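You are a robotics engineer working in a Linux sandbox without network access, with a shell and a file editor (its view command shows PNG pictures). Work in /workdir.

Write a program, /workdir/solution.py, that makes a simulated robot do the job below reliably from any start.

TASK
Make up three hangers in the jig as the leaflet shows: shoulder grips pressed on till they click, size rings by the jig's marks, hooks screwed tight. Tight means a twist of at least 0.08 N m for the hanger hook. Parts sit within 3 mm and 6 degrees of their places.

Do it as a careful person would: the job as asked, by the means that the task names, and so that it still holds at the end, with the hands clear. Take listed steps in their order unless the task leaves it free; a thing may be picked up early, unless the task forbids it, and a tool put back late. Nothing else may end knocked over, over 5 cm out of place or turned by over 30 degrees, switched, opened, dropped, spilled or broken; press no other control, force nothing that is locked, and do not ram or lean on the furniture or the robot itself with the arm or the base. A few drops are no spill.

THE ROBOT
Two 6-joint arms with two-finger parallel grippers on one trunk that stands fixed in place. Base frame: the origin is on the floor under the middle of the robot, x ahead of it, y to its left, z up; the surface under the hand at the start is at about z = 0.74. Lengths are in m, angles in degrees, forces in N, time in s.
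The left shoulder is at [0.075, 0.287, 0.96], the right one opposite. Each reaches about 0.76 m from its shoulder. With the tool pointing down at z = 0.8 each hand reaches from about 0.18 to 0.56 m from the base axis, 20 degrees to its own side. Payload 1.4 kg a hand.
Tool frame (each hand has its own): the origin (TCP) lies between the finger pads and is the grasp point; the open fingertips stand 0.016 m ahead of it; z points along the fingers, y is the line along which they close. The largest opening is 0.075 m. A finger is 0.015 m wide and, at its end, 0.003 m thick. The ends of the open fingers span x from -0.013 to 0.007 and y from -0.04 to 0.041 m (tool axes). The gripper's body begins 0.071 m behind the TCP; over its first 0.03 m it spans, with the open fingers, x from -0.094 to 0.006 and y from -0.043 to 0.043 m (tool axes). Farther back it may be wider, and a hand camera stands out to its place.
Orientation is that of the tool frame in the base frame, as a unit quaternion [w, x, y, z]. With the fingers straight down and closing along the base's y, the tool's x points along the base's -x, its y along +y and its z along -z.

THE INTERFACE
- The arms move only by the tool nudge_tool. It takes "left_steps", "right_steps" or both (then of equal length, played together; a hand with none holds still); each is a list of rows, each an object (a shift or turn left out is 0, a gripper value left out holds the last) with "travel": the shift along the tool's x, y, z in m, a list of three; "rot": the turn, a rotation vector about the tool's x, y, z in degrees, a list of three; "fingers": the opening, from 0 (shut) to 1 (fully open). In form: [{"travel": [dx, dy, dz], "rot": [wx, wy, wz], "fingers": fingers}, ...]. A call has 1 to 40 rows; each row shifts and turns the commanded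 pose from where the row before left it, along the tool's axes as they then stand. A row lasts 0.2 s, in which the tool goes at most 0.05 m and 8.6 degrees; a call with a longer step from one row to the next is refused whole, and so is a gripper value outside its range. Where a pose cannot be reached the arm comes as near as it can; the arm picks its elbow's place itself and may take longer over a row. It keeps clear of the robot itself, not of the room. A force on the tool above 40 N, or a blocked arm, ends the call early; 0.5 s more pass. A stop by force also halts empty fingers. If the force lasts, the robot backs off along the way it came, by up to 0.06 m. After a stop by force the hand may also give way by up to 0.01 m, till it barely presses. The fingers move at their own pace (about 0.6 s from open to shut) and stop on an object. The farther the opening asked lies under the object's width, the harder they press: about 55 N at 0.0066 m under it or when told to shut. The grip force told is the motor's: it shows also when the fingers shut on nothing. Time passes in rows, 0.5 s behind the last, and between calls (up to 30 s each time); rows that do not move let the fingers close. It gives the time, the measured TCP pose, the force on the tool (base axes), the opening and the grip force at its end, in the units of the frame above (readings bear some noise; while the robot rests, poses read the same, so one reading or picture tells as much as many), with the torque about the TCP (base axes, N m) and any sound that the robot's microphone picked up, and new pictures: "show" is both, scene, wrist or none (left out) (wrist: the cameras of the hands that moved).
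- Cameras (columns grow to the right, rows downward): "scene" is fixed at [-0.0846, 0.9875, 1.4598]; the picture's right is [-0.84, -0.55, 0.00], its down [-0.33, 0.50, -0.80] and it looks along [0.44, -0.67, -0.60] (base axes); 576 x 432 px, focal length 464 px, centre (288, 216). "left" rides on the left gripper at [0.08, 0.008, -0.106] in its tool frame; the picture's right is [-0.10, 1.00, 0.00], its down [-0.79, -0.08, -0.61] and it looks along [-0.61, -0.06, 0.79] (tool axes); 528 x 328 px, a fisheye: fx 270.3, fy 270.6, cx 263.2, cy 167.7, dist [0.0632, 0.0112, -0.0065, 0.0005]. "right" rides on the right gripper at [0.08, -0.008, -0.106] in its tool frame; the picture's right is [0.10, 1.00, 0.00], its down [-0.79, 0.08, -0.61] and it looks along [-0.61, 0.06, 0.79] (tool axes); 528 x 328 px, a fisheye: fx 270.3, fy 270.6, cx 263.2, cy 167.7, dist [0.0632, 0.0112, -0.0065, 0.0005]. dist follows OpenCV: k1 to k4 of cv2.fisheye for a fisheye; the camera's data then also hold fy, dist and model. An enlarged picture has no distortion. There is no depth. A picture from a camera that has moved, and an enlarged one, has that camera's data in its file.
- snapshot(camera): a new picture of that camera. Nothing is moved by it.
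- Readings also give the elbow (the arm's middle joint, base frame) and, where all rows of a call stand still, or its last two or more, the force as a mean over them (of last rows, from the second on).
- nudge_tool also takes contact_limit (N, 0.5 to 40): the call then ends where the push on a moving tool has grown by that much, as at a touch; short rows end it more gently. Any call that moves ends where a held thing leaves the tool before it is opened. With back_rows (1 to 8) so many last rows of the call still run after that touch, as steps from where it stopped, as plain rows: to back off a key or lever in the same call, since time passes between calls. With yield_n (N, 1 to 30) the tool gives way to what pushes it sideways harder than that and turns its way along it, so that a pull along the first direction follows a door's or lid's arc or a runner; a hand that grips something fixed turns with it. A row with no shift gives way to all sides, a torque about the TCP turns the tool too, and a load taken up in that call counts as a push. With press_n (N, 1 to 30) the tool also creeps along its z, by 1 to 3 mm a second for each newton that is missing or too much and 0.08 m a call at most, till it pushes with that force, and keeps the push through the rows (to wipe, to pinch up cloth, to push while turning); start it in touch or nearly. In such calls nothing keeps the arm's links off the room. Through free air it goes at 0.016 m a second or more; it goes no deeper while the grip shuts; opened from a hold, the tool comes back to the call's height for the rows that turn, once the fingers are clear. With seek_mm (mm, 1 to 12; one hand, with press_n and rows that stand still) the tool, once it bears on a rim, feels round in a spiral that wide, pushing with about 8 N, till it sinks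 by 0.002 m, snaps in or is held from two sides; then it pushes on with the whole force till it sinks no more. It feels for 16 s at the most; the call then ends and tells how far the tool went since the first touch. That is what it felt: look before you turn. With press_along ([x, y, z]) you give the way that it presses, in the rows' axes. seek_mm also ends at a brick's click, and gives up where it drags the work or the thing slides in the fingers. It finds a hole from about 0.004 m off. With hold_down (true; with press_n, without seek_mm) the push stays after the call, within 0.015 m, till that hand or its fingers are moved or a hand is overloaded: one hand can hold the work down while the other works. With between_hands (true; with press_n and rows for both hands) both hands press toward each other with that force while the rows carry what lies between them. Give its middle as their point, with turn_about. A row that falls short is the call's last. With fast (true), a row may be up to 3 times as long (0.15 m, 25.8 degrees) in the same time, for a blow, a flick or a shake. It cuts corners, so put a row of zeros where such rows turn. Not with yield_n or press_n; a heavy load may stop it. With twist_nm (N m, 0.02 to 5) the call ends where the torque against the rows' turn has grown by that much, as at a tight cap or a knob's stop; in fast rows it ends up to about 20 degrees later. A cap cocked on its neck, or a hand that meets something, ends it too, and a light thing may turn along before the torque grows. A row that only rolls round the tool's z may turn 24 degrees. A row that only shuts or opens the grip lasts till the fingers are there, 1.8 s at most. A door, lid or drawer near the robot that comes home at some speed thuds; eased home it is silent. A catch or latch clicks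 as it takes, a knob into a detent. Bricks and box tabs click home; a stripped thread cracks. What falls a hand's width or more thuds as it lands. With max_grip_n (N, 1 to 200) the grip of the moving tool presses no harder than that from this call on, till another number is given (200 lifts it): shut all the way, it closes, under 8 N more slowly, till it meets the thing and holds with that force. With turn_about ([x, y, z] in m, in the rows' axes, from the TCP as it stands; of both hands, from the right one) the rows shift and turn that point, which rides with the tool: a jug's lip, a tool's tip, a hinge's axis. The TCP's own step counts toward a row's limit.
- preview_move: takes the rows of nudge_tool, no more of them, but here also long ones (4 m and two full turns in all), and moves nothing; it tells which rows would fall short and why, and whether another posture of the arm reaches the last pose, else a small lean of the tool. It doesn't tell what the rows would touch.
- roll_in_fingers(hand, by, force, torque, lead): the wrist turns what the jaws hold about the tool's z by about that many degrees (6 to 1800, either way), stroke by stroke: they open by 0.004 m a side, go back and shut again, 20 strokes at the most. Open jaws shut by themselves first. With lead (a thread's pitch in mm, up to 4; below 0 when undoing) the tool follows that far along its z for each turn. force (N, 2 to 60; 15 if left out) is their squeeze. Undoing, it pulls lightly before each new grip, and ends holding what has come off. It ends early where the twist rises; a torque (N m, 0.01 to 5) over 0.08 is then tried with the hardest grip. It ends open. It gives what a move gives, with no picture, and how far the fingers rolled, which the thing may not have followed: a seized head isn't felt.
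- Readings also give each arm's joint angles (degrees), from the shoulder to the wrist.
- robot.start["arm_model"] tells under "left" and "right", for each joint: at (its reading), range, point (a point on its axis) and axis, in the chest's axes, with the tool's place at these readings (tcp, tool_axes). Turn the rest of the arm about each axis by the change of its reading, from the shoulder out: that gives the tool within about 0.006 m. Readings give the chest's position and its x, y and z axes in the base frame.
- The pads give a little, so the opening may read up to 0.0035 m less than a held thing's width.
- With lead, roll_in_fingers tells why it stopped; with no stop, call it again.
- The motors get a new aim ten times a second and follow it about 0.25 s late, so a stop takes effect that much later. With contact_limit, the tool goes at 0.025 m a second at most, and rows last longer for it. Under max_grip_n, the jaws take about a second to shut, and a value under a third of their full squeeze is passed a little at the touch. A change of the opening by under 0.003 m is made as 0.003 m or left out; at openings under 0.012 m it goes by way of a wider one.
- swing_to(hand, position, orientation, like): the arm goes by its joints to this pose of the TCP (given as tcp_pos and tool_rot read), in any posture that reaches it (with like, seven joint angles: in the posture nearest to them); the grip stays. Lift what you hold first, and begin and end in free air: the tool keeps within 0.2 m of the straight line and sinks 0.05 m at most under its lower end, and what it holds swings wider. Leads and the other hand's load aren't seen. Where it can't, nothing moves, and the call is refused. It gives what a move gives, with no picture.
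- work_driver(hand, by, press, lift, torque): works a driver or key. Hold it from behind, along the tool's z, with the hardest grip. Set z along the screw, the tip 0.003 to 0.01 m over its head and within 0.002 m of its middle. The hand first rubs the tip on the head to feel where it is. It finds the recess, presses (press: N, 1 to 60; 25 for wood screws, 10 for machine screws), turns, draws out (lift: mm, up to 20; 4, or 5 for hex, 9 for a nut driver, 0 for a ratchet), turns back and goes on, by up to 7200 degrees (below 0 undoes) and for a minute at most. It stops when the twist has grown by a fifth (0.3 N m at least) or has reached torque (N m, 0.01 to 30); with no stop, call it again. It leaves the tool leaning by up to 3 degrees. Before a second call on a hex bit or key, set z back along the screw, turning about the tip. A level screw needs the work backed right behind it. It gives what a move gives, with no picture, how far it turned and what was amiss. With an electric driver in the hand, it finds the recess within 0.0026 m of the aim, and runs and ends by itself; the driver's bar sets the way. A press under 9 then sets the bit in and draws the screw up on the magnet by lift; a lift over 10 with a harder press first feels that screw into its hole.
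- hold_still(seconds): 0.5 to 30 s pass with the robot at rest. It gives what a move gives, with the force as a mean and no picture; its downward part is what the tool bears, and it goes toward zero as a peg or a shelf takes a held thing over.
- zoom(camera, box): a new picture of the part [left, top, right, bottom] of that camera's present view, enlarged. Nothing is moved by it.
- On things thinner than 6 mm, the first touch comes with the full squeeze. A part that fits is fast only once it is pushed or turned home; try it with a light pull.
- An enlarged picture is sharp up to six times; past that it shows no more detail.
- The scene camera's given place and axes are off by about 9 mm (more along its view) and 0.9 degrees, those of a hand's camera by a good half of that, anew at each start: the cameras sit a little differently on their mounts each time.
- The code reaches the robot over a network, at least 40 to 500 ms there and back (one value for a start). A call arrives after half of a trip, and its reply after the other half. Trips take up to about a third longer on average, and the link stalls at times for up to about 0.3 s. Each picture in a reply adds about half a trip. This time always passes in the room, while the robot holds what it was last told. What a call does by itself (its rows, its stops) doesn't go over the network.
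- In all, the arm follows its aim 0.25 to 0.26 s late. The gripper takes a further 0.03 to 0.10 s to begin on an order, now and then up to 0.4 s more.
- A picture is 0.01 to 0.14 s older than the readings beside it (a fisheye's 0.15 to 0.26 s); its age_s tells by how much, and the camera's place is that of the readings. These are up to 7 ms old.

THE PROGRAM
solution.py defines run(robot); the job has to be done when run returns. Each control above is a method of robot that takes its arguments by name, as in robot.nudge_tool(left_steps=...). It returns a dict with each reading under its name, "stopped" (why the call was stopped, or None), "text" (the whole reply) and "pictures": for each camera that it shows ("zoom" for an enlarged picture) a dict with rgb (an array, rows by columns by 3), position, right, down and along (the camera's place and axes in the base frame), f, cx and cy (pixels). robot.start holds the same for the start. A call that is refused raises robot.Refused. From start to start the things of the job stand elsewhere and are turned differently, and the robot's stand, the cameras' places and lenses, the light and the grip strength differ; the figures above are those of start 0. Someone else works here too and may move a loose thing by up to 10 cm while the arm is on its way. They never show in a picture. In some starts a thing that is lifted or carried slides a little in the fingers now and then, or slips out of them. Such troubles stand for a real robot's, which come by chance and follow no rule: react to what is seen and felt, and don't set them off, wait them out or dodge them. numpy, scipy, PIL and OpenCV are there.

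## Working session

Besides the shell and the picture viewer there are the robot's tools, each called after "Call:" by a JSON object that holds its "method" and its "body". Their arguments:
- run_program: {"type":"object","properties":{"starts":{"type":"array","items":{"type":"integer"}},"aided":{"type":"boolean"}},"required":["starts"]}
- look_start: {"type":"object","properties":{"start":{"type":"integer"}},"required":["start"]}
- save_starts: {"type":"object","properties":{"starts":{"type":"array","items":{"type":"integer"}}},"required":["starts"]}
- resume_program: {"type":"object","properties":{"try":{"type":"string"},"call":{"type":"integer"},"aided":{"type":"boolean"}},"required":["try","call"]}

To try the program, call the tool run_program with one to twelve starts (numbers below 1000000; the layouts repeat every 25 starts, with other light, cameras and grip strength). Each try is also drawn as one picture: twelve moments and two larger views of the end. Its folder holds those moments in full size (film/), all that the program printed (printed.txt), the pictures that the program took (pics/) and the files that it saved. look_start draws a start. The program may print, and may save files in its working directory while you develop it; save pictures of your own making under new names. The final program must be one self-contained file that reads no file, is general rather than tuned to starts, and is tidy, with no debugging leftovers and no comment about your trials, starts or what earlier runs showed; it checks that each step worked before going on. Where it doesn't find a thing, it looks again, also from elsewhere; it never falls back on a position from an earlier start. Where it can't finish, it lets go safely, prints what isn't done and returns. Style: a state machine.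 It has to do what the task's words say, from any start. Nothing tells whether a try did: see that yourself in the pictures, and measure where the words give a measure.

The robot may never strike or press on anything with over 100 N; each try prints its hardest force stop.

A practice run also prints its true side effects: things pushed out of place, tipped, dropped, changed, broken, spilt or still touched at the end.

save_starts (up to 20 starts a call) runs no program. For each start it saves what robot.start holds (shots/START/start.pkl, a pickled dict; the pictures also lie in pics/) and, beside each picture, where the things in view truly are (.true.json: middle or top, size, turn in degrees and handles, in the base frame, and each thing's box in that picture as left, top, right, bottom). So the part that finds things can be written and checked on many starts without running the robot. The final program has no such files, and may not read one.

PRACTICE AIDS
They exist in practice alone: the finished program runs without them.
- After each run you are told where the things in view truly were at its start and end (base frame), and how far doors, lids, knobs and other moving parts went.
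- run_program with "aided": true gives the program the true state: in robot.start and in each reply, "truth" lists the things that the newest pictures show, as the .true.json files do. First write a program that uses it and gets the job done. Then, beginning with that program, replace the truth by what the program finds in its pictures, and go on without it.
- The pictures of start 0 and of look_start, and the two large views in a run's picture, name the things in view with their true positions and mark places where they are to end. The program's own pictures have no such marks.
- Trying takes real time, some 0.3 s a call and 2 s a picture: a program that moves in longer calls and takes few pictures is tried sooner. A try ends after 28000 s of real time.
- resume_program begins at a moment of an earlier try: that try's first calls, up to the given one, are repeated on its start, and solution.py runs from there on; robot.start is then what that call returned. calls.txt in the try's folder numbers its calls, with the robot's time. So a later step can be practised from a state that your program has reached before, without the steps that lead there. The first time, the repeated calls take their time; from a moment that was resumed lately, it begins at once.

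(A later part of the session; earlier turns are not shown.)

Call:
{"method": "run_program", "body": {"starts": [12,13,14,15,16,17,18,19,20,21,34,26]}}

```text
start 12: the program ran to its end; ended at 2902 s after 1797 calls; force stops 0; side effects: none; picture: runs/036_start12/film.png
truly, at the start (base frame, m): hanger bar middle [0.475, 0.654, 0.746], turned 180.0 degrees; red size ring middle [0.451, -0.19, 0.747], turned 135.0 degrees; hanger bar middle [0.521, 0.786, 0.746], turned 170.0 degrees; green size ring middle [0.303, -0.023, 0.747], turned 118.0 degrees; hanger bar middle [0.475, 0.085, 0.746], turned 0.0 degrees; yellow size ring middle [0.438, -0.125, 0.747], turned -56.0 degrees; hanger hook middle [0.6, -0.019, 0.794], turned -90.0 degrees; shoulder grip middle [0.298, 0.573, 0.748], turned -154.0 degrees; shoulder grip middle [0.341, 0.475, 0.748], turned 168.0 degrees; hanger hook middle [0.53, -0.019, 0.794], turned -90.0 degrees; shoulder grip middle [0.286, 0.387, 0.748], turned -13.0 degrees; shoulder grip middle [0.35, 0.363, 0.748], turned 104.0 degrees; hanger hook middle [0.46, -0.02, 0.794], turned -90.0 degrees; shoulder grip middle [0.296, 0.317, 0.748], turned 71.0 degrees; shoulder grip middle [0.303, 0.193, 0.748], turned -11.0 degrees; scrap tray middle [0.47, -0.47, 0.755], turned -90.0 degrees
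truly, at the end (base frame, m): hanger bar middle [0.495, 0.37, 0.819], turned 90.0 degrees; red size ring middle [0.563, 0.369, 0.851], turned -162.0 degrees; hanger bar middle [0.425, 0.37, 0.819], turned 90.0 degrees; green size ring middle [0.495, 0.371, 0.851], turned 144.0 degrees; hanger bar middle [0.564, 0.369, 0.82], turned -90.0 degrees; yellow size ring middle [0.425, 0.37, 0.851], turned -42.0 degrees; hanger hook middle [0.425, 0.37, 0.9], turned -59.0 degrees; shoulder grip middle [0.566, 0.213, 0.789], turned 90.0 degrees; shoulder grip middle [0.566, 0.525, 0.789], turned 90.0 degrees; hanger hook middle [0.495, 0.37, 0.9], turned -89.0 degrees; shoulder grip middle [0.494, 0.214, 0.789], turned -90.0 degrees; shoulder grip middle [0.425, 0.214, 0.789], turned -90.0 degrees; hanger hook middle [0.561, 0.369, 0.9], turned -93.0 degrees; shoulder grip middle [0.425, 0.526, 0.789], turned 90.0 degrees; shoulder grip middle [0.496, 0.526, 0.789], turned 90.0 degrees
All three hangers are made up.
calls 1797 cpu 317 done 15 MB 149

start 13: the program ran to its end; ended at 4805 s after 3240 calls; force stops 0; side effects: none; picture: runs/036_start13/film.png
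truly, at the start (base frame, m): hanger bar middle [0.525, 0.504, 0.746], turned 180.0 degrees; red size ring middle [0.369, -0.19, 0.747], turned 152.0 degrees; hanger bar middle [0.616, 0.613, 0.746], turned -179.0 degrees; green size ring middle [0.431, -0.234, 0.747], turned 121.0 degrees; hanger bar middle [0.501, -0.051, 0.746], turned -1.0 degrees; yellow size ring middle [0.48, -0.157, 0.747], turned -17.0 degrees; hanger hook middle [0.626, -0.234, 0.794], turned -99.0 degrees; shoulder grip middle [0.378, 0.317, 0.748], turned -30.0 degrees; shoulder grip middle [0.35, 0.389, 0.748], turned 12.0 degrees; hanger hook middle [0.557, -0.222, 0.794], turned -99.0 degrees; shoulder grip middle [0.397, 0.203, 0.748], turned -76.0 degrees; shoulder grip middle [0.347, 0.214, 0.748], turned 66.0 degrees; hanger hook middle [0.488, -0.211, 0.794], turned -99.0 degrees; shoulder grip middle [0.373, 0.136, 0.748], turned -88.0 degrees; shoulder grip middle [0.335, 0.038, 0.748], turned 117.0 degrees; hook holder middle [0.557, -0.222, 0.751], turned -99.0 degrees
truly, at the end (base frame, m): hanger bar middle [0.615, 0.219, 0.819], turned 90.0 degrees; red size ring middle [0.615, 0.219, 0.851], turned 147.0 degrees; hanger bar middle [0.546, 0.22, 0.82], turned 90.0 degrees; green size ring middle [0.547, 0.22, 0.851], turned 148.0 degrees; hanger bar middle [0.475, 0.22, 0.819], turned 90.0 degrees; yellow size ring middle [0.474, 0.22, 0.851], turned -16.0 degrees; hanger hook middle [0.47, 0.229, 0.854], turned 119.0 degrees; shoulder grip middle [0.545, 0.064, 0.789], turned -90.0 degrees; shoulder grip middle [0.475, 0.376, 0.789], turned 90.0 degrees; hanger hook middle [0.549, 0.22, 0.9], turned -76.0 degrees; shoulder grip middle [0.615, 0.063, 0.789],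 turned -90.0 degrees; shoulder grip middle [0.475, 0.064, 0.789], turned 90.0 degrees; hanger hook middle [0.615, 0.219, 0.9], turned -92.0 degrees; shoulder grip middle [0.615, 0.375, 0.789], turned -90.0 degrees; shoulder grip middle [0.545, 0.376, 0.789], turned 90.0 degrees
DELIVER: the hook is not to be seen at its spot
SURVEY: not all are found: hook
Not done: the hook of the near hanger
calls 3240 cpu 831 done 14 MB 149

start 14: the program ran to its end; ended at 2729 s after 1848 calls; force stops 0; side effects: none; picture: runs/036_start14/film.png
truly, at the start (base frame, m): hanger bar middle [0.429, 0.488, 0.746], turned -179.0 degrees; red size ring middle [0.288, -0.172, 0.747], turned 120.0 degrees; hanger bar middle [0.412, 0.624, 0.746], turned -174.0 degrees; green size ring middle [0.295, -0.26, 0.747], turned -156.0 degrees; hanger bar middle [0.432, -0.072, 0.746], turned 3.0 degrees; yellow size ring middle [0.378, -0.182, 0.747], turned -93.0 degrees; hanger hook middle [0.643, -0.229, 0.794], turned -97.0 degrees; shoulder grip middle [0.293, 0.294, 0.748], turned -23.0 degrees; shoulder grip middle [0.243, 0.238, 0.748], turned -19.0 degrees; hanger hook middle [0.573, -0.22, 0.794], turned -97.0 degrees; shoulder grip middle [0.316, 0.166, 0.748], turned -48.0 degrees; shoulder grip middle [0.252, 0.168, 0.748], turned -179.0 degrees; hanger hook middle [0.504, -0.212, 0.794], turned -97.0 degrees; shoulder grip middle [0.265, 0.09, 0.748], turned -2.0 degrees; shoulder grip middle [0.257, 0.025, 0.748], turned -38.0 degrees; hook holder middle [0.573, -0.22, 0.751], turned -97.0 degrees
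truly, at the end (base frame, m): hanger bar middle [0.515, 0.22, 0.819], turned 90.0 degrees; red size ring middle [0.515, 0.221, 0.851], turned 165.0 degrees; hanger bar middle [0.445, 0.22, 0.819], turned 90.0 degrees; green size ring middle [0.445, 0.22, 0.851], turned -106.0 degrees; hanger bar middle [0.375, 0.22, 0.819], turned 90.0 degrees; yellow size ring middle [0.375, 0.221, 0.851], turned -85.0 degrees; hanger hook middle [0.375, 0.22, 0.9], turned 0.0 degrees; shoulder grip middle [0.444, 0.064, 0.789], turned -90.0 degrees; shoulder grip middle [0.376, 0.376, 0.789], turned -90.0 degrees; hanger hook middle [0.515, 0.22, 0.9], turned -75.0 degrees; shoulder grip middle [0.374, 0.064, 0.789], turned -91.0 degrees; shoulder grip middle [0.446, 0.376, 0.789], turned -90.0 degrees; hanger hook middle [0.445, 0.22, 0.9], turned -103.0 degrees; shoulder grip middle [0.514, 0.064, 0.789], turned 90.0 degrees; shoulder grip middle [0.516, 0.376, 0.789], turned 90.0 degrees
PICK: the bar slipped out of the fingers
All three hangers are made up.
calls 1848 cpu 411 done 15 MB 149

start 15: the program ran to its end; ended at 3748 s after 2111 calls; force stops 2, the hardest at 40 N; side effects: none; picture: runs/036_start15/film.png
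truly, at the start (base frame, m): hanger bar middle [0.496, 0.546, 0.746], turned -178.0 degrees; red size ring middle [0.46, -0.104, 0.747], turned -24.0 degrees; hanger bar middle [0.511, 0.679, 0.746], turned 174.0 degrees; green size ring middle [0.407, -0.194, 0.747], turned 108.0 degrees; hanger bar middle [0.528, -0.016, 0.746], turned -1.0 degrees; yellow size ring middle [0.379, -0.097, 0.747], turned -98.0 degrees; hanger hook middle [0.673, -0.153, 0.794], turned -104.0 degrees; shoulder grip middle [0.307, 0.408, 0.748], turned -92.0 degrees; shoulder grip middle [0.36, 0.424, 0.748], turned 78.0 degrees; hanger hook middle [0.605, -0.136, 0.794], turned -104.0 degrees; shoulder grip middle [0.341, 0.329, 0.748], turned -36.0 degrees; shoulder grip middle [0.292, 0.207, 0.748], turned -48.0 degrees; hanger hook middle [0.537, -0.119, 0.794], turned -104.0 degrees; shoulder grip middle [0.363, 0.251, 0.748], turned 132.0 degrees; shoulder grip middle [0.279, 0.108, 0.748], turned -37.0 degrees; scrap tray middle [0.47, -0.57, 0.755], turned -90.0 degrees
truly, at the end (base frame, m): hanger bar middle [0.495, 0.271, 0.819], turned 90.0 degrees; red size ring middle [0.46, -0.104, 0.747], turned -24.0 degrees; hanger bar middle [0.565, 0.27, 0.819], turned 90.0 degrees; green size ring middle [0.407, -0.194, 0.747], turned 108.0 degrees; hanger bar middle [0.425, 0.271, 0.819], turned 90.0 degrees; yellow size ring middle [0.379, -0.097, 0.747], turned -98.0 degrees; hanger hook middle [0.673, -0.153, 0.794], turned -104.0 degrees; shoulder grip middle [0.495, 0.427, 0.789], turned -90.0 degrees; shoulder grip middle [0.565, 0.426, 0.789], turned 90.0 degrees; hanger hook middle [0.605, -0.136, 0.794], turned -104.0 degrees; shoulder grip middle [0.565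, 0.114, 0.789], turned -90.0 degrees; shoulder grip middle [0.495, 0.115, 0.789], turned -91.0 degrees; hanger hook middle [0.537, -0.119, 0.794], turned -104.0 degrees; shoulder grip middle [0.363, 0.251, 0.748], turned 132.0 degrees; shoulder grip middle [0.424, 0.405, 0.794], turned 90.0 degrees
DELIVER: the bar does not go on
FASTEN: the grip did not click home
FASTEN: the grip is not to be seen at its spot
SURVEY: not all are found: grip
Not done: the left grip of the near hanger, the right grip of the near
calls 2111 cpu 1346 done 7 MB 148

start 16: the program ran to its end; ended at 3822 s after 2251 calls; force stops 0; side effects: none; picture: runs/036_start16/film.png
truly, at the start (base frame, m): hanger bar middle [0.425, 0.554, 0.746], turned 180.0 degrees; red size ring middle [0.288, -0.205, 0.747], turned -79.0 degrees; hanger bar middle [0.435, 0.695, 0.746], turned -169.0 degrees; green size ring middle [0.298, -0.137, 0.747], turned -30.0 degrees; hanger bar middle [0.487, -0.038, 0.746], turned 0.0 degrees; yellow size ring middle [0.366, -0.149, 0.747], turned 75.0 degrees; hanger hook middle [0.6, -0.174, 0.794], turned -91.0 degrees; shoulder grip middle [0.293, 0.349, 0.748], turned -44.0 degrees; shoulder grip middle [0.288, 0.442, 0.748], turned 71.0 degrees; hanger hook middle [0.53, -0.173, 0.794], turned -91.0 degrees; shoulder grip middle [0.267, 0.29, 0.748], turned -17.0 degrees; shoulder grip middle [0.293, 0.128, 0.748], turned -89.0 degrees; hanger hook middle [0.46, -0.172, 0.794], turned -91.0 degrees; shoulder grip middle [0.299, 0.196, 0.748], turned -111.0 degrees; shoulder grip middle [0.25, 0.074, 0.748], turned 118.0 degrees; hook holder middle [0.53, -0.173, 0.751], turned -91.0 degrees
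truly, at the end (base frame, m): hanger bar middle [0.446, 0.27, 0.82], turned 90.0 degrees; red size ring middle [0.515, 0.271, 0.851], turned -80.0 degrees; hanger bar middle [0.375, 0.271, 0.819], turned 90.0 degrees; green size ring middle [0.448, 0.269, 0.851], turned -27.0 degrees; hanger bar middle [0.515, 0.27, 0.819], turned -90.0 degrees; yellow size ring middle [0.375, 0.271, 0.851], turned 69.0 degrees; hanger hook middle [0.375, 0.27, 0.9], turned -101.0 degrees; shoulder grip middle [0.374, 0.115, 0.789], turned -91.0 degrees; shoulder grip middle [0.445, 0.114, 0.789], turned 89.0 degrees; hanger hook middle [0.45, 0.27, 0.9], turned -72.0 degrees; shoulder grip middle [0.514, 0.114, 0.789], turned -90.0 degrees; shoulder grip middle [0.516, 0.426, 0.789], turned -90.0 degrees; hanger hook middle [0.515, 0.27, 0.9], turned -84.0 degrees; shoulder grip middle [0.376, 0.427, 0.789], turned 90.0 degrees; shoulder grip middle [0.445, 0.426, 0.789], turned -90.0 degrees; scrap tray middle [0.42, -0.57, 0.755], turned -90.0 degrees
DELIVER: the bar does not go on
DELIVER: no free way for the left arm
PICK: the grip is not where it was
All three hangers are made up.
calls 2251 cpu 419 done 15 MB 149

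start 17: the program ran to its end; ended at 3006 s after 1866 calls; force stops 0; side effects: none; picture: runs/036_start17/film.png
truly, at the start (base frame, m): hanger bar middle [0.425, 0.504, 0.746], turned 180.0 degrees; red size ring middle [0.331, -0.249, 0.747], turned 164.0 degrees; hanger bar middle [0.414, 0.653, 0.746], turned -171.0 degrees; green size ring middle [0.276, -0.183, 0.747], turned -156.0 degrees; hanger bar middle [0.449, -0.082, 0.746], turned -3.0 degrees; yellow size ring middle [0.377, -0.212, 0.747], turned -138.0 degrees; hanger hook middle [0.585, -0.213, 0.794], turned -102.0 degrees; shoulder grip middle [0.321, 0.4, 0.748], turned 140.0 degrees; shoulder grip middle [0.301, 0.325, 0.748], turned -75.0 degrees; hanger hook middle [0.517, -0.198, 0.794], turned -102.0 degrees; shoulder grip middle [0.234, 0.272, 0.748], turned -83.0 degrees; shoulder grip middle [0.302, 0.217, 0.748], turned -155.0 degrees; hanger hook middle [0.448, -0.184, 0.794], turned -102.0 degrees; shoulder grip middle [0.304, 0.144, 0.748], turned 7.0 degrees; shoulder grip middle [0.273, 0.044, 0.748], turned 63.0 degrees; scrap tray middle [0.42, -0.62, 0.755], turned -90.0 degrees
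truly, at the end (base frame, m): hanger bar middle [0.515, 0.22, 0.819], turned 90.0 degrees; red size ring middle [0.515, 0.22, 0.851], turned 180.0 degrees; hanger bar middle [0.445, 0.22, 0.819], turned 90.0 degrees; green size ring middle [0.445, 0.22, 0.851], turned -114.0 degrees; hanger bar middle [0.375, 0.22, 0.819], turned 90.0 degrees; yellow size ring middle [0.375, 0.22, 0.851], turned -121.0 degrees; hanger hook middle [0.375, 0.22, 0.9], turned -88.0 degrees; shoulder grip middle [0.374, 0.064, 0.789], turned 89.0 degrees; shoulder grip middle [0.445, 0.376, 0.789], turned -90.0 degrees; hanger hook middle [0.515, 0.22, 0.9], turned -89.0 degrees; shoulder grip middle [0.444, 0.064, 0.789], turned -90.0 degrees; shoulder grip middle [0.514, 0.064, 0.789], turned -91.0 degrees; hanger hook middle [0.445, 0.22, 0.9], turned -85.0 degrees; shoulder grip middle [0.376, 0.376, 0.789], turned 90.0 degrees; shoulder grip middle [0.516, 0.376, 0.789], turned -90.0 degrees
PICK: the left arm did not arrive
All three hangers are made up.
calls 1866 cpu 353 done 15 MB 150

start 18: the program ran to its end; ended at 3499 s after 1991 calls; force stops 0; side effects: none; picture: runs/036_start18/film.png
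truly, at the start (base frame, m): hanger bar middle [0.425, 0.504, 0.746], turned 180.0 degrees; red size ring middle [0.402, -0.175, 0.747], turned 12.0 degrees; hanger bar middle [0.472, 0.647, 0.746], turned 173.0 degrees; green size ring middle [0.27, -0.13, 0.747], turned -91.0 degrees; hanger bar middle [0.432, -0.047, 0.746], turned -2.0 degrees; yellow size ring middle [0.422, -0.261, 0.747], turned -166.0 degrees; hanger hook middle [0.624, -0.197, 0.794], turned -100.0 degrees; shoulder grip middle [0.25, 0.421, 0.748], turned -110.0 degrees; shoulder grip middle [0.281, 0.339, 0.748], turned -177.0 degrees; hanger hook middle [0.555, -0.184, 0.794], turned -100.0 degrees; shoulder grip middle [0.327, 0.104, 0.748], turned -85.0 degrees; shoulder grip middle [0.275, 0.115, 0.748], turned 52.0 degrees; hanger hook middle [0.487, -0.172, 0.794], turned -100.0 degrees; shoulder grip middle [0.241, 0.193, 0.748], turned 153.0 degrees; shoulder grip middle [0.318, 0.04, 0.748], turned -92.0 degrees; hook holder middle [0.555, -0.184, 0.751], turned -100.0 degrees
truly, at the end (base frame, m): hanger bar middle [0.515, 0.22, 0.819], turned 90.0 degrees; red size ring middle [0.515, 0.22, 0.851], turned 9.0 degrees; hanger bar middle [0.445, 0.22, 0.819], turned 90.0 degrees; green size ring middle [0.445, 0.221, 0.851], turned -54.0 degrees; hanger bar middle [0.376, 0.219, 0.82], turned -90.0 degrees; yellow size ring middle [0.378, 0.219, 0.851], turned -172.0 degrees; hanger hook middle [0.379, 0.219, 0.9], turned -85.0 degrees; shoulder grip middle [0.444, 0.064, 0.789], turned 90.0 degrees; shoulder grip middle [0.515, 0.064, 0.789], turned 89.0 degrees; hanger hook middle [0.515, 0.22, 0.9], turned -76.0 degrees; shoulder grip middle [0.375, 0.063, 0.789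], turned -90.0 degrees; shoulder grip middle [0.446, 0.376, 0.789], turned -90.0 degrees; hanger hook middle [0.445, 0.22, 0.9], turned -102.0 degrees; shoulder grip middle [0.375, 0.375, 0.789], turned 90.0 degrees; shoulder grip middle [0.515, 0.376, 0.789], turned -90.0 degrees
PICK: the bar slipped out of the fingers
DELIVER: the bar slipped out of the fingers
FASTEN: the grip did not click home
All three hangers are made up.
calls 1991 cpu 381 done 15 MB 150

start 19: the program ran to its end; ended at 550 s after 403 calls; force stops 0; side effects: none; picture: runs/036_start19/film.png
truly, at the start (base frame, m): hanger bar middle [0.551, 0.537, 0.746], turned -179.0 degrees; red size ring middle [0.285, -0.173, 0.747], turned -175.0 degrees; hanger bar middle [0.565, 0.691, 0.746], turned 174.0 degrees; green size ring middle [0.43, -0.256, 0.747], turned 81.0 degrees; hanger bar middle [0.461, -0.01, 0.746], turned -5.0 degrees; yellow size ring middle [0.391, -0.184, 0.747], turned 102.0 degrees; hanger hook middle [0.625, -0.12, 0.794], turned -84.0 degrees; shoulder grip middle [0.356, 0.412, 0.748], turned 104.0 degrees; shoulder grip middle [0.31, 0.386, 0.748], turned -174.0 degrees; hanger hook middle [0.555, -0.127, 0.794], turned -84.0 degrees; shoulder grip middle [0.349, 0.341, 0.748], turned -165.0 degrees; shoulder grip middle [0.35, 0.292, 0.748], turned -171.0 degrees; hanger hook middle [0.486, -0.134, 0.794], turned -84.0 degrees; shoulder grip middle [0.318, 0.21, 0.748], turned 113.0 degrees; shoulder grip middle [0.322, 0.15, 0.748], turned 170.0 degrees; hook holder middle [0.555, -0.127, 0.751], turned -84.0 degrees
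truly, at the end (base frame, m): hanger bar middle [0.565, 0.27, 0.819], turned 90.0 degrees; red size ring middle [0.285, -0.173, 0.747], turned -175.0 degrees; hanger bar middle [0.497, 0.86, 0.746], turned 176.0 degrees; green size ring middle [0.43, -0.256, 0.747], turned 81.0 degrees; hanger bar middle [0.495, 0.27, 0.819], turned 90.0 degrees; yellow size ring middle [0.391, -0.184, 0.747], turned 102.0 degrees; hanger hook middle [0.625, -0.12, 0.794], turned -84.0 degrees; shoulder grip middle [0.356, 0.412, 0.748], turned 104.0 degrees; shoulder grip middle [0.31, 0.386, 0.748], turned -174.0 degrees; hanger hook middle [0.555, -0.127, 0.794], turned -84.0 degrees; shoulder grip middle [0.349, 0.341, 0.748], turned -165.0 degrees; shoulder grip middle [0.35, 0.292, 0.748], turned -171.0 degrees; hanger hook middle [0.486, -0.134, 0.794], turned -84.0 degrees; shoulder grip middle [0.318, 0.21, 0.748], turned 113.0 degrees; shoulder grip middle [0.322, 0.15, 0.748], turned 170.0 degrees
PICK: the bar is not where it was
CHOOSE: no arm can bring a bar to its place
Not done: the bar of the near hanger, the left grip of the far hanger,
calls 403 cpu 96 done 2 MB 145

start 20: the program ran to its end; ended at 2863 s after 1767 calls; force stops 0; side effects: none; picture: runs/036_start20/film.png
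truly, at the start (base frame, m): hanger bar middle [0.471, 0.497, 0.746], turned 179.0 degrees; red size ring middle [0.396, -0.193, 0.747], turned -6.0 degrees; hanger bar middle [0.548, 0.647, 0.746], turned 173.0 degrees; green size ring middle [0.402, -0.134, 0.747], turned 152.0 degrees; hanger bar middle [0.532, -0.052, 0.746], turned -1.0 degrees; yellow size ring middle [0.348, -0.253, 0.747], turned -175.0 degrees; hanger hook middle [0.639, -0.205, 0.794], turned -79.0 degrees; shoulder grip middle [0.307, 0.351, 0.748], turned -128.0 degrees; shoulder grip middle [0.363, 0.355, 0.748], turned -173.0 degrees; hanger hook middle [0.57, -0.218, 0.794], turned -79.0 degrees; shoulder grip middle [0.296, 0.264, 0.748], turned -115.0 degrees; shoulder grip middle [0.333, 0.2, 0.748], turned -44.0 degrees; hanger hook middle [0.501, -0.231, 0.794], turned -79.0 degrees; shoulder grip middle [0.342, 0.131, 0.748], turned 4.0 degrees; shoulder grip middle [0.288, 0.138, 0.748], turned 3.0 degrees; scrap tray middle [0.47, -0.62, 0.755], turned -90.0 degrees
truly, at the end (base frame, m): hanger bar middle [0.565, 0.22, 0.819], turned 90.0 degrees; red size ring middle [0.565, 0.221, 0.851], turned 16.0 degrees; hanger bar middle [0.495, 0.22, 0.819], turned 90.0 degrees; green size ring middle [0.495, 0.221, 0.851], turned 142.0 degrees; hanger bar middle [0.425, 0.221, 0.819], turned 90.0 degrees; yellow size ring middle [0.425, 0.221, 0.851], turned -154.0 degrees; hanger hook middle [0.425, 0.22, 0.9], turned -82.0 degrees; shoulder grip middle [0.494, 0.064, 0.789], turned -90.0 degrees; shoulder grip middle [0.425, 0.065, 0.789], turned 90.0 degrees; hanger hook middle [0.565, 0.22, 0.9], turned -57.0 degrees; shoulder grip middle [0.425, 0.377, 0.789], turned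 -90.0 degrees; shoulder grip middle [0.564, 0.064, 0.789], turned -90.0 degrees; hanger hook middle [0.495, 0.22, 0.9], turned -87.0 degrees; shoulder grip middle [0.566, 0.376, 0.789], turned 90.0 degrees; shoulder grip middle [0.496, 0.376, 0.789], turned 90.0 degrees
All three hangers are made up.
calls 1767 cpu 320 done 15 MB 150

start 21: the program ran to its end; ended at 2922 s after 1723 calls; force stops 0; side effects: none; picture: runs/036_start21/film.png
truly, at the start (base frame, m): hanger bar middle [0.512, 0.59, 0.746], turned 176.0 degrees; red size ring middle [0.292, -0.04, 0.747], turned -67.0 degrees; hanger bar middle [0.495, 0.753, 0.746], turned -167.0 degrees; green size ring middle [0.336, -0.032, 0.747], turned -61.0 degrees; hanger bar middle [0.486, 0.049, 0.746], turned 0.0 degrees; yellow size ring middle [0.421, -0.048, 0.747], turned -7.0 degrees; hanger hook middle [0.619, -0.058, 0.794], turned -83.0 degrees; shoulder grip middle [0.347, 0.485, 0.748], turned 92.0 degrees; shoulder grip middle [0.28, 0.491, 0.748], turned -48.0 degrees; hanger hook middle [0.549, -0.066, 0.794], turned -83.0 degrees; shoulder grip middle [0.314, 0.356, 0.748], turned 136.0 degrees; shoulder grip middle [0.348, 0.297, 0.748], turned -156.0 degrees; hanger hook middle [0.48, -0.074, 0.794], turned -83.0 degrees; shoulder grip middle [0.334, 0.151, 0.748], turned -50.0 degrees; shoulder grip middle [0.341, 0.227, 0.748], turned -43.0 degrees; scrap tray middle [0.47, -0.52, 0.755], turned -90.0 degrees
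truly, at the end (base frame, m): hanger bar middle [0.425, 0.32, 0.819], turned 90.0 degrees; red size ring middle [0.565, 0.32, 0.851], turned -24.0 degrees; hanger bar middle [0.495, 0.32, 0.82], turned 90.0 degrees; green size ring middle [0.496, 0.32, 0.851], turned -58.0 degrees; hanger bar middle [0.565, 0.32, 0.819], turned -90.0 degrees; yellow size ring middle [0.426, 0.32, 0.851], turned 65.0 degrees; hanger hook middle [0.425, 0.32, 0.9], turned -57.0 degrees; shoulder grip middle [0.566, 0.476, 0.789], turned 90.0 degrees; shoulder grip middle [0.495, 0.164, 0.789], turned -90.0 degrees; hanger hook middle [0.497, 0.32, 0.9], turned -91.0 degrees; shoulder grip middle [0.426, 0.476, 0.789], turned -90.0 degrees; shoulder grip middle [0.564, 0.164, 0.789], turned -90.0 degrees; hanger hook middle [0.565, 0.32, 0.9], turned -74.0 degrees; shoulder grip middle [0.495, 0.476, 0.789], turned -89.0 degrees; shoulder grip middle [0.424, 0.164, 0.789], turned -90.0 degrees; scrap tray middle [0.47, -0.52, 0.755], turned -90.0 degrees
PICK: the grip is not where it was
All three hangers are made up.
calls 1723 cpu 306 done 15 MB 149

start 34: the program ran to its end; ended at 1273 s after 923 calls; force stops 0; side effects: none; picture: runs/036_start34/film.png
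truly, at the start (base frame, m): hanger bar middle [0.557, 0.44, 0.746], turned 178.0 degrees; red size ring middle [0.392, -0.223, 0.747], turned -18.0 degrees; hanger bar middle [0.595, 0.58, 0.746], turned 178.0 degrees; green size ring middle [0.459, -0.339, 0.747], turned -161.0 degrees; hanger bar middle [0.573, -0.11, 0.746], turned 0.0 degrees; yellow size ring middle [0.559, -0.188, 0.747], turned -166.0 degrees; hanger hook middle [0.636, -0.241, 0.794], turned -88.0 degrees; shoulder grip middle [0.442, 0.282, 0.748], turned 28.0 degrees; shoulder grip middle [0.395, 0.197, 0.748], turned -147.0 degrees; hanger hook middle [0.566, -0.244, 0.794], turned -88.0 degrees; shoulder grip middle [0.469, 0.204, 0.748], turned 70.0 degrees; shoulder grip middle [0.442, 0.114, 0.748], turned 35.0 degrees; hanger hook middle [0.496, -0.246, 0.794], turned -88.0 degrees; shoulder grip middle [0.397, 0.062, 0.748], turned 11.0 degrees; shoulder grip middle [0.432, 0.0, 0.748], turned 172.0 degrees; hook holder middle [0.566, -0.244, 0.751], turned -88.0 degrees
truly, at the end (base frame, m): hanger bar middle [0.665, 0.169, 0.82], turned 90.0 degrees; red size ring middle [0.392, -0.223, 0.747], turned -18.0 degrees; hanger bar middle [0.595, 0.169, 0.82], turned 90.0 degrees; green size ring middle [0.459, -0.339, 0.747], turned -161.0 degrees; hanger bar middle [0.525, 0.17, 0.819], turned 90.0 degrees; yellow size ring middle [0.559, -0.188, 0.747], turned -166.0 degrees; hanger hook middle [0.636, -0.241, 0.794], turned -88.0 degrees; shoulder grip middle [0.442, 0.282, 0.748], turned 28.0 degrees; shoulder grip middle [0.395, 0.197, 0.748], turned -147.0 degrees; hanger hook middle [0.566, -0.244, 0.794], turned -88.0 degrees; shoulder grip middle [0.664, 0.013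, 0.79], turned 91.0 degrees; shoulder grip middle [0.665, 0.325, 0.789], turned 90.0 degrees; hanger hook middle [0.496, -0.246, 0.794], turned -88.0 degrees; shoulder grip middle [0.397, 0.062, 0.748], turned 11.0 degrees; shoulder grip middle [0.432, 0.0, 0.748], turned 172.0 degrees
PICK: the bar slipped out of the fingers
FASTEN: the grip did not click home
Not done: the right grip of the far hanger, the left grip of the middl
calls 923 cpu 208 done 4 MB 147

start 26: the program ran to its end; ended at 2423 s after 1607 calls; force stops 0; side effects: none; picture: runs/036_start26/film.png
truly, at the start (base frame, m): hanger bar middle [0.6, 0.349, 0.746], turned -178.0 degrees; red size ring middle [0.446, -0.389, 0.747], turned 17.0 degrees; hanger bar middle [0.578, 0.48, 0.746], turned 179.0 degrees; green size ring middle [0.392, -0.306, 0.747], turned 146.0 degrees; hanger bar middle [0.573, -0.203, 0.746], turned -1.0 degrees; yellow size ring middle [0.512, -0.426, 0.747], turned -67.0 degrees; hanger hook middle [0.648, -0.313, 0.794], turned -91.0 degrees; shoulder grip middle [0.385, 0.252, 0.748], turned -84.0 degrees; shoulder grip middle [0.436, 0.238, 0.748], turned 166.0 degrees; hanger hook middle [0.578, -0.312, 0.794], turned -91.0 degrees; shoulder grip middle [0.443, 0.091, 0.748], turned -126.0 degrees; shoulder grip middle [0.376, 0.093, 0.748], turned -49.0 degrees; hanger hook middle [0.508, -0.312, 0.794], turned -91.0 degrees; shoulder grip middle [0.406, 0.028, 0.748], turned 171.0 degrees; shoulder grip middle [0.397, -0.022, 0.748], turned 70.0 degrees; hook holder middle [0.578, -0.312, 0.751], turned -91.0 degrees
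truly, at the end (base frame, m): hanger bar middle [0.595, 0.07, 0.819], turned 90.0 degrees; red size ring middle [0.667, 0.069, 0.851], turned 20.0 degrees; hanger bar middle [0.666, 0.069, 0.82], turned 90.0 degrees; green size ring middle [0.596, 0.07, 0.851], turned 151.0 degrees; hanger bar middle [0.525, 0.069, 0.819], turned 90.0 degrees; yellow size ring middle [0.525, 0.069, 0.851], turned -21.0 degrees; hanger hook middle [0.647, -0.313, 0.794], turned -91.0 degrees; shoulder grip middle [0.525, 0.225, 0.789], turned -90.0 degrees; shoulder grip middle [0.595, -0.086, 0.789], turned 90.0 degrees; hanger hook middle [0.669, 0.069, 0.9], turned -105.0 degrees; shoulder grip middle [0.525, -0.087, 0.789], turned -90.0 degrees; shoulder grip middle [0.665, -0.087, 0.789], turned -90.0 degrees; hanger hook middle [0.507, -0.311, 0.794], turned -91.0 degrees; shoulder grip middle [0.595, 0.226, 0.789], turned -90.0 degrees; shoulder grip middle [0.665, 0.225, 0.789], turned 90.0 degrees
DELIVER: the bar does not go on
DELIVER: the grip is not to be seen at its spot
FASTEN: the bar is not to be seen
FASTEN: the left arm was stopped: stopped in row 4 (left hand): the he
FASTEN: the left arm was stopped: stopped in row 1 (left hand): the he
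FASTEN: the left arm was stopped: stopped in row 3 (left hand): the he
Not done: the hook of the far hanger, the hook of the middle hanger, t
calls 1607 cpu 361 done 12 MB 150
```

```bash
cd /workdir && ls && wc -l src/*
```

```text
build.py
dev
m.png
m2.png
pics
runs
shots
solution.py
src
src_old5
src_v1
src_v2
start0
tab.py
   188 src/a_geometry.py
   341 src/b_vision.py
   127 src/c_parts.py
    82 src/d_calibration.py
   258 src/e_arm.py
   123 src/f_finding.py
   326 src/g_cell.py
   248 src/h_planning.py
   279 src/i_handling.py
   259 src/j_job.py
     4 src/z_run.py
  2235 total
```

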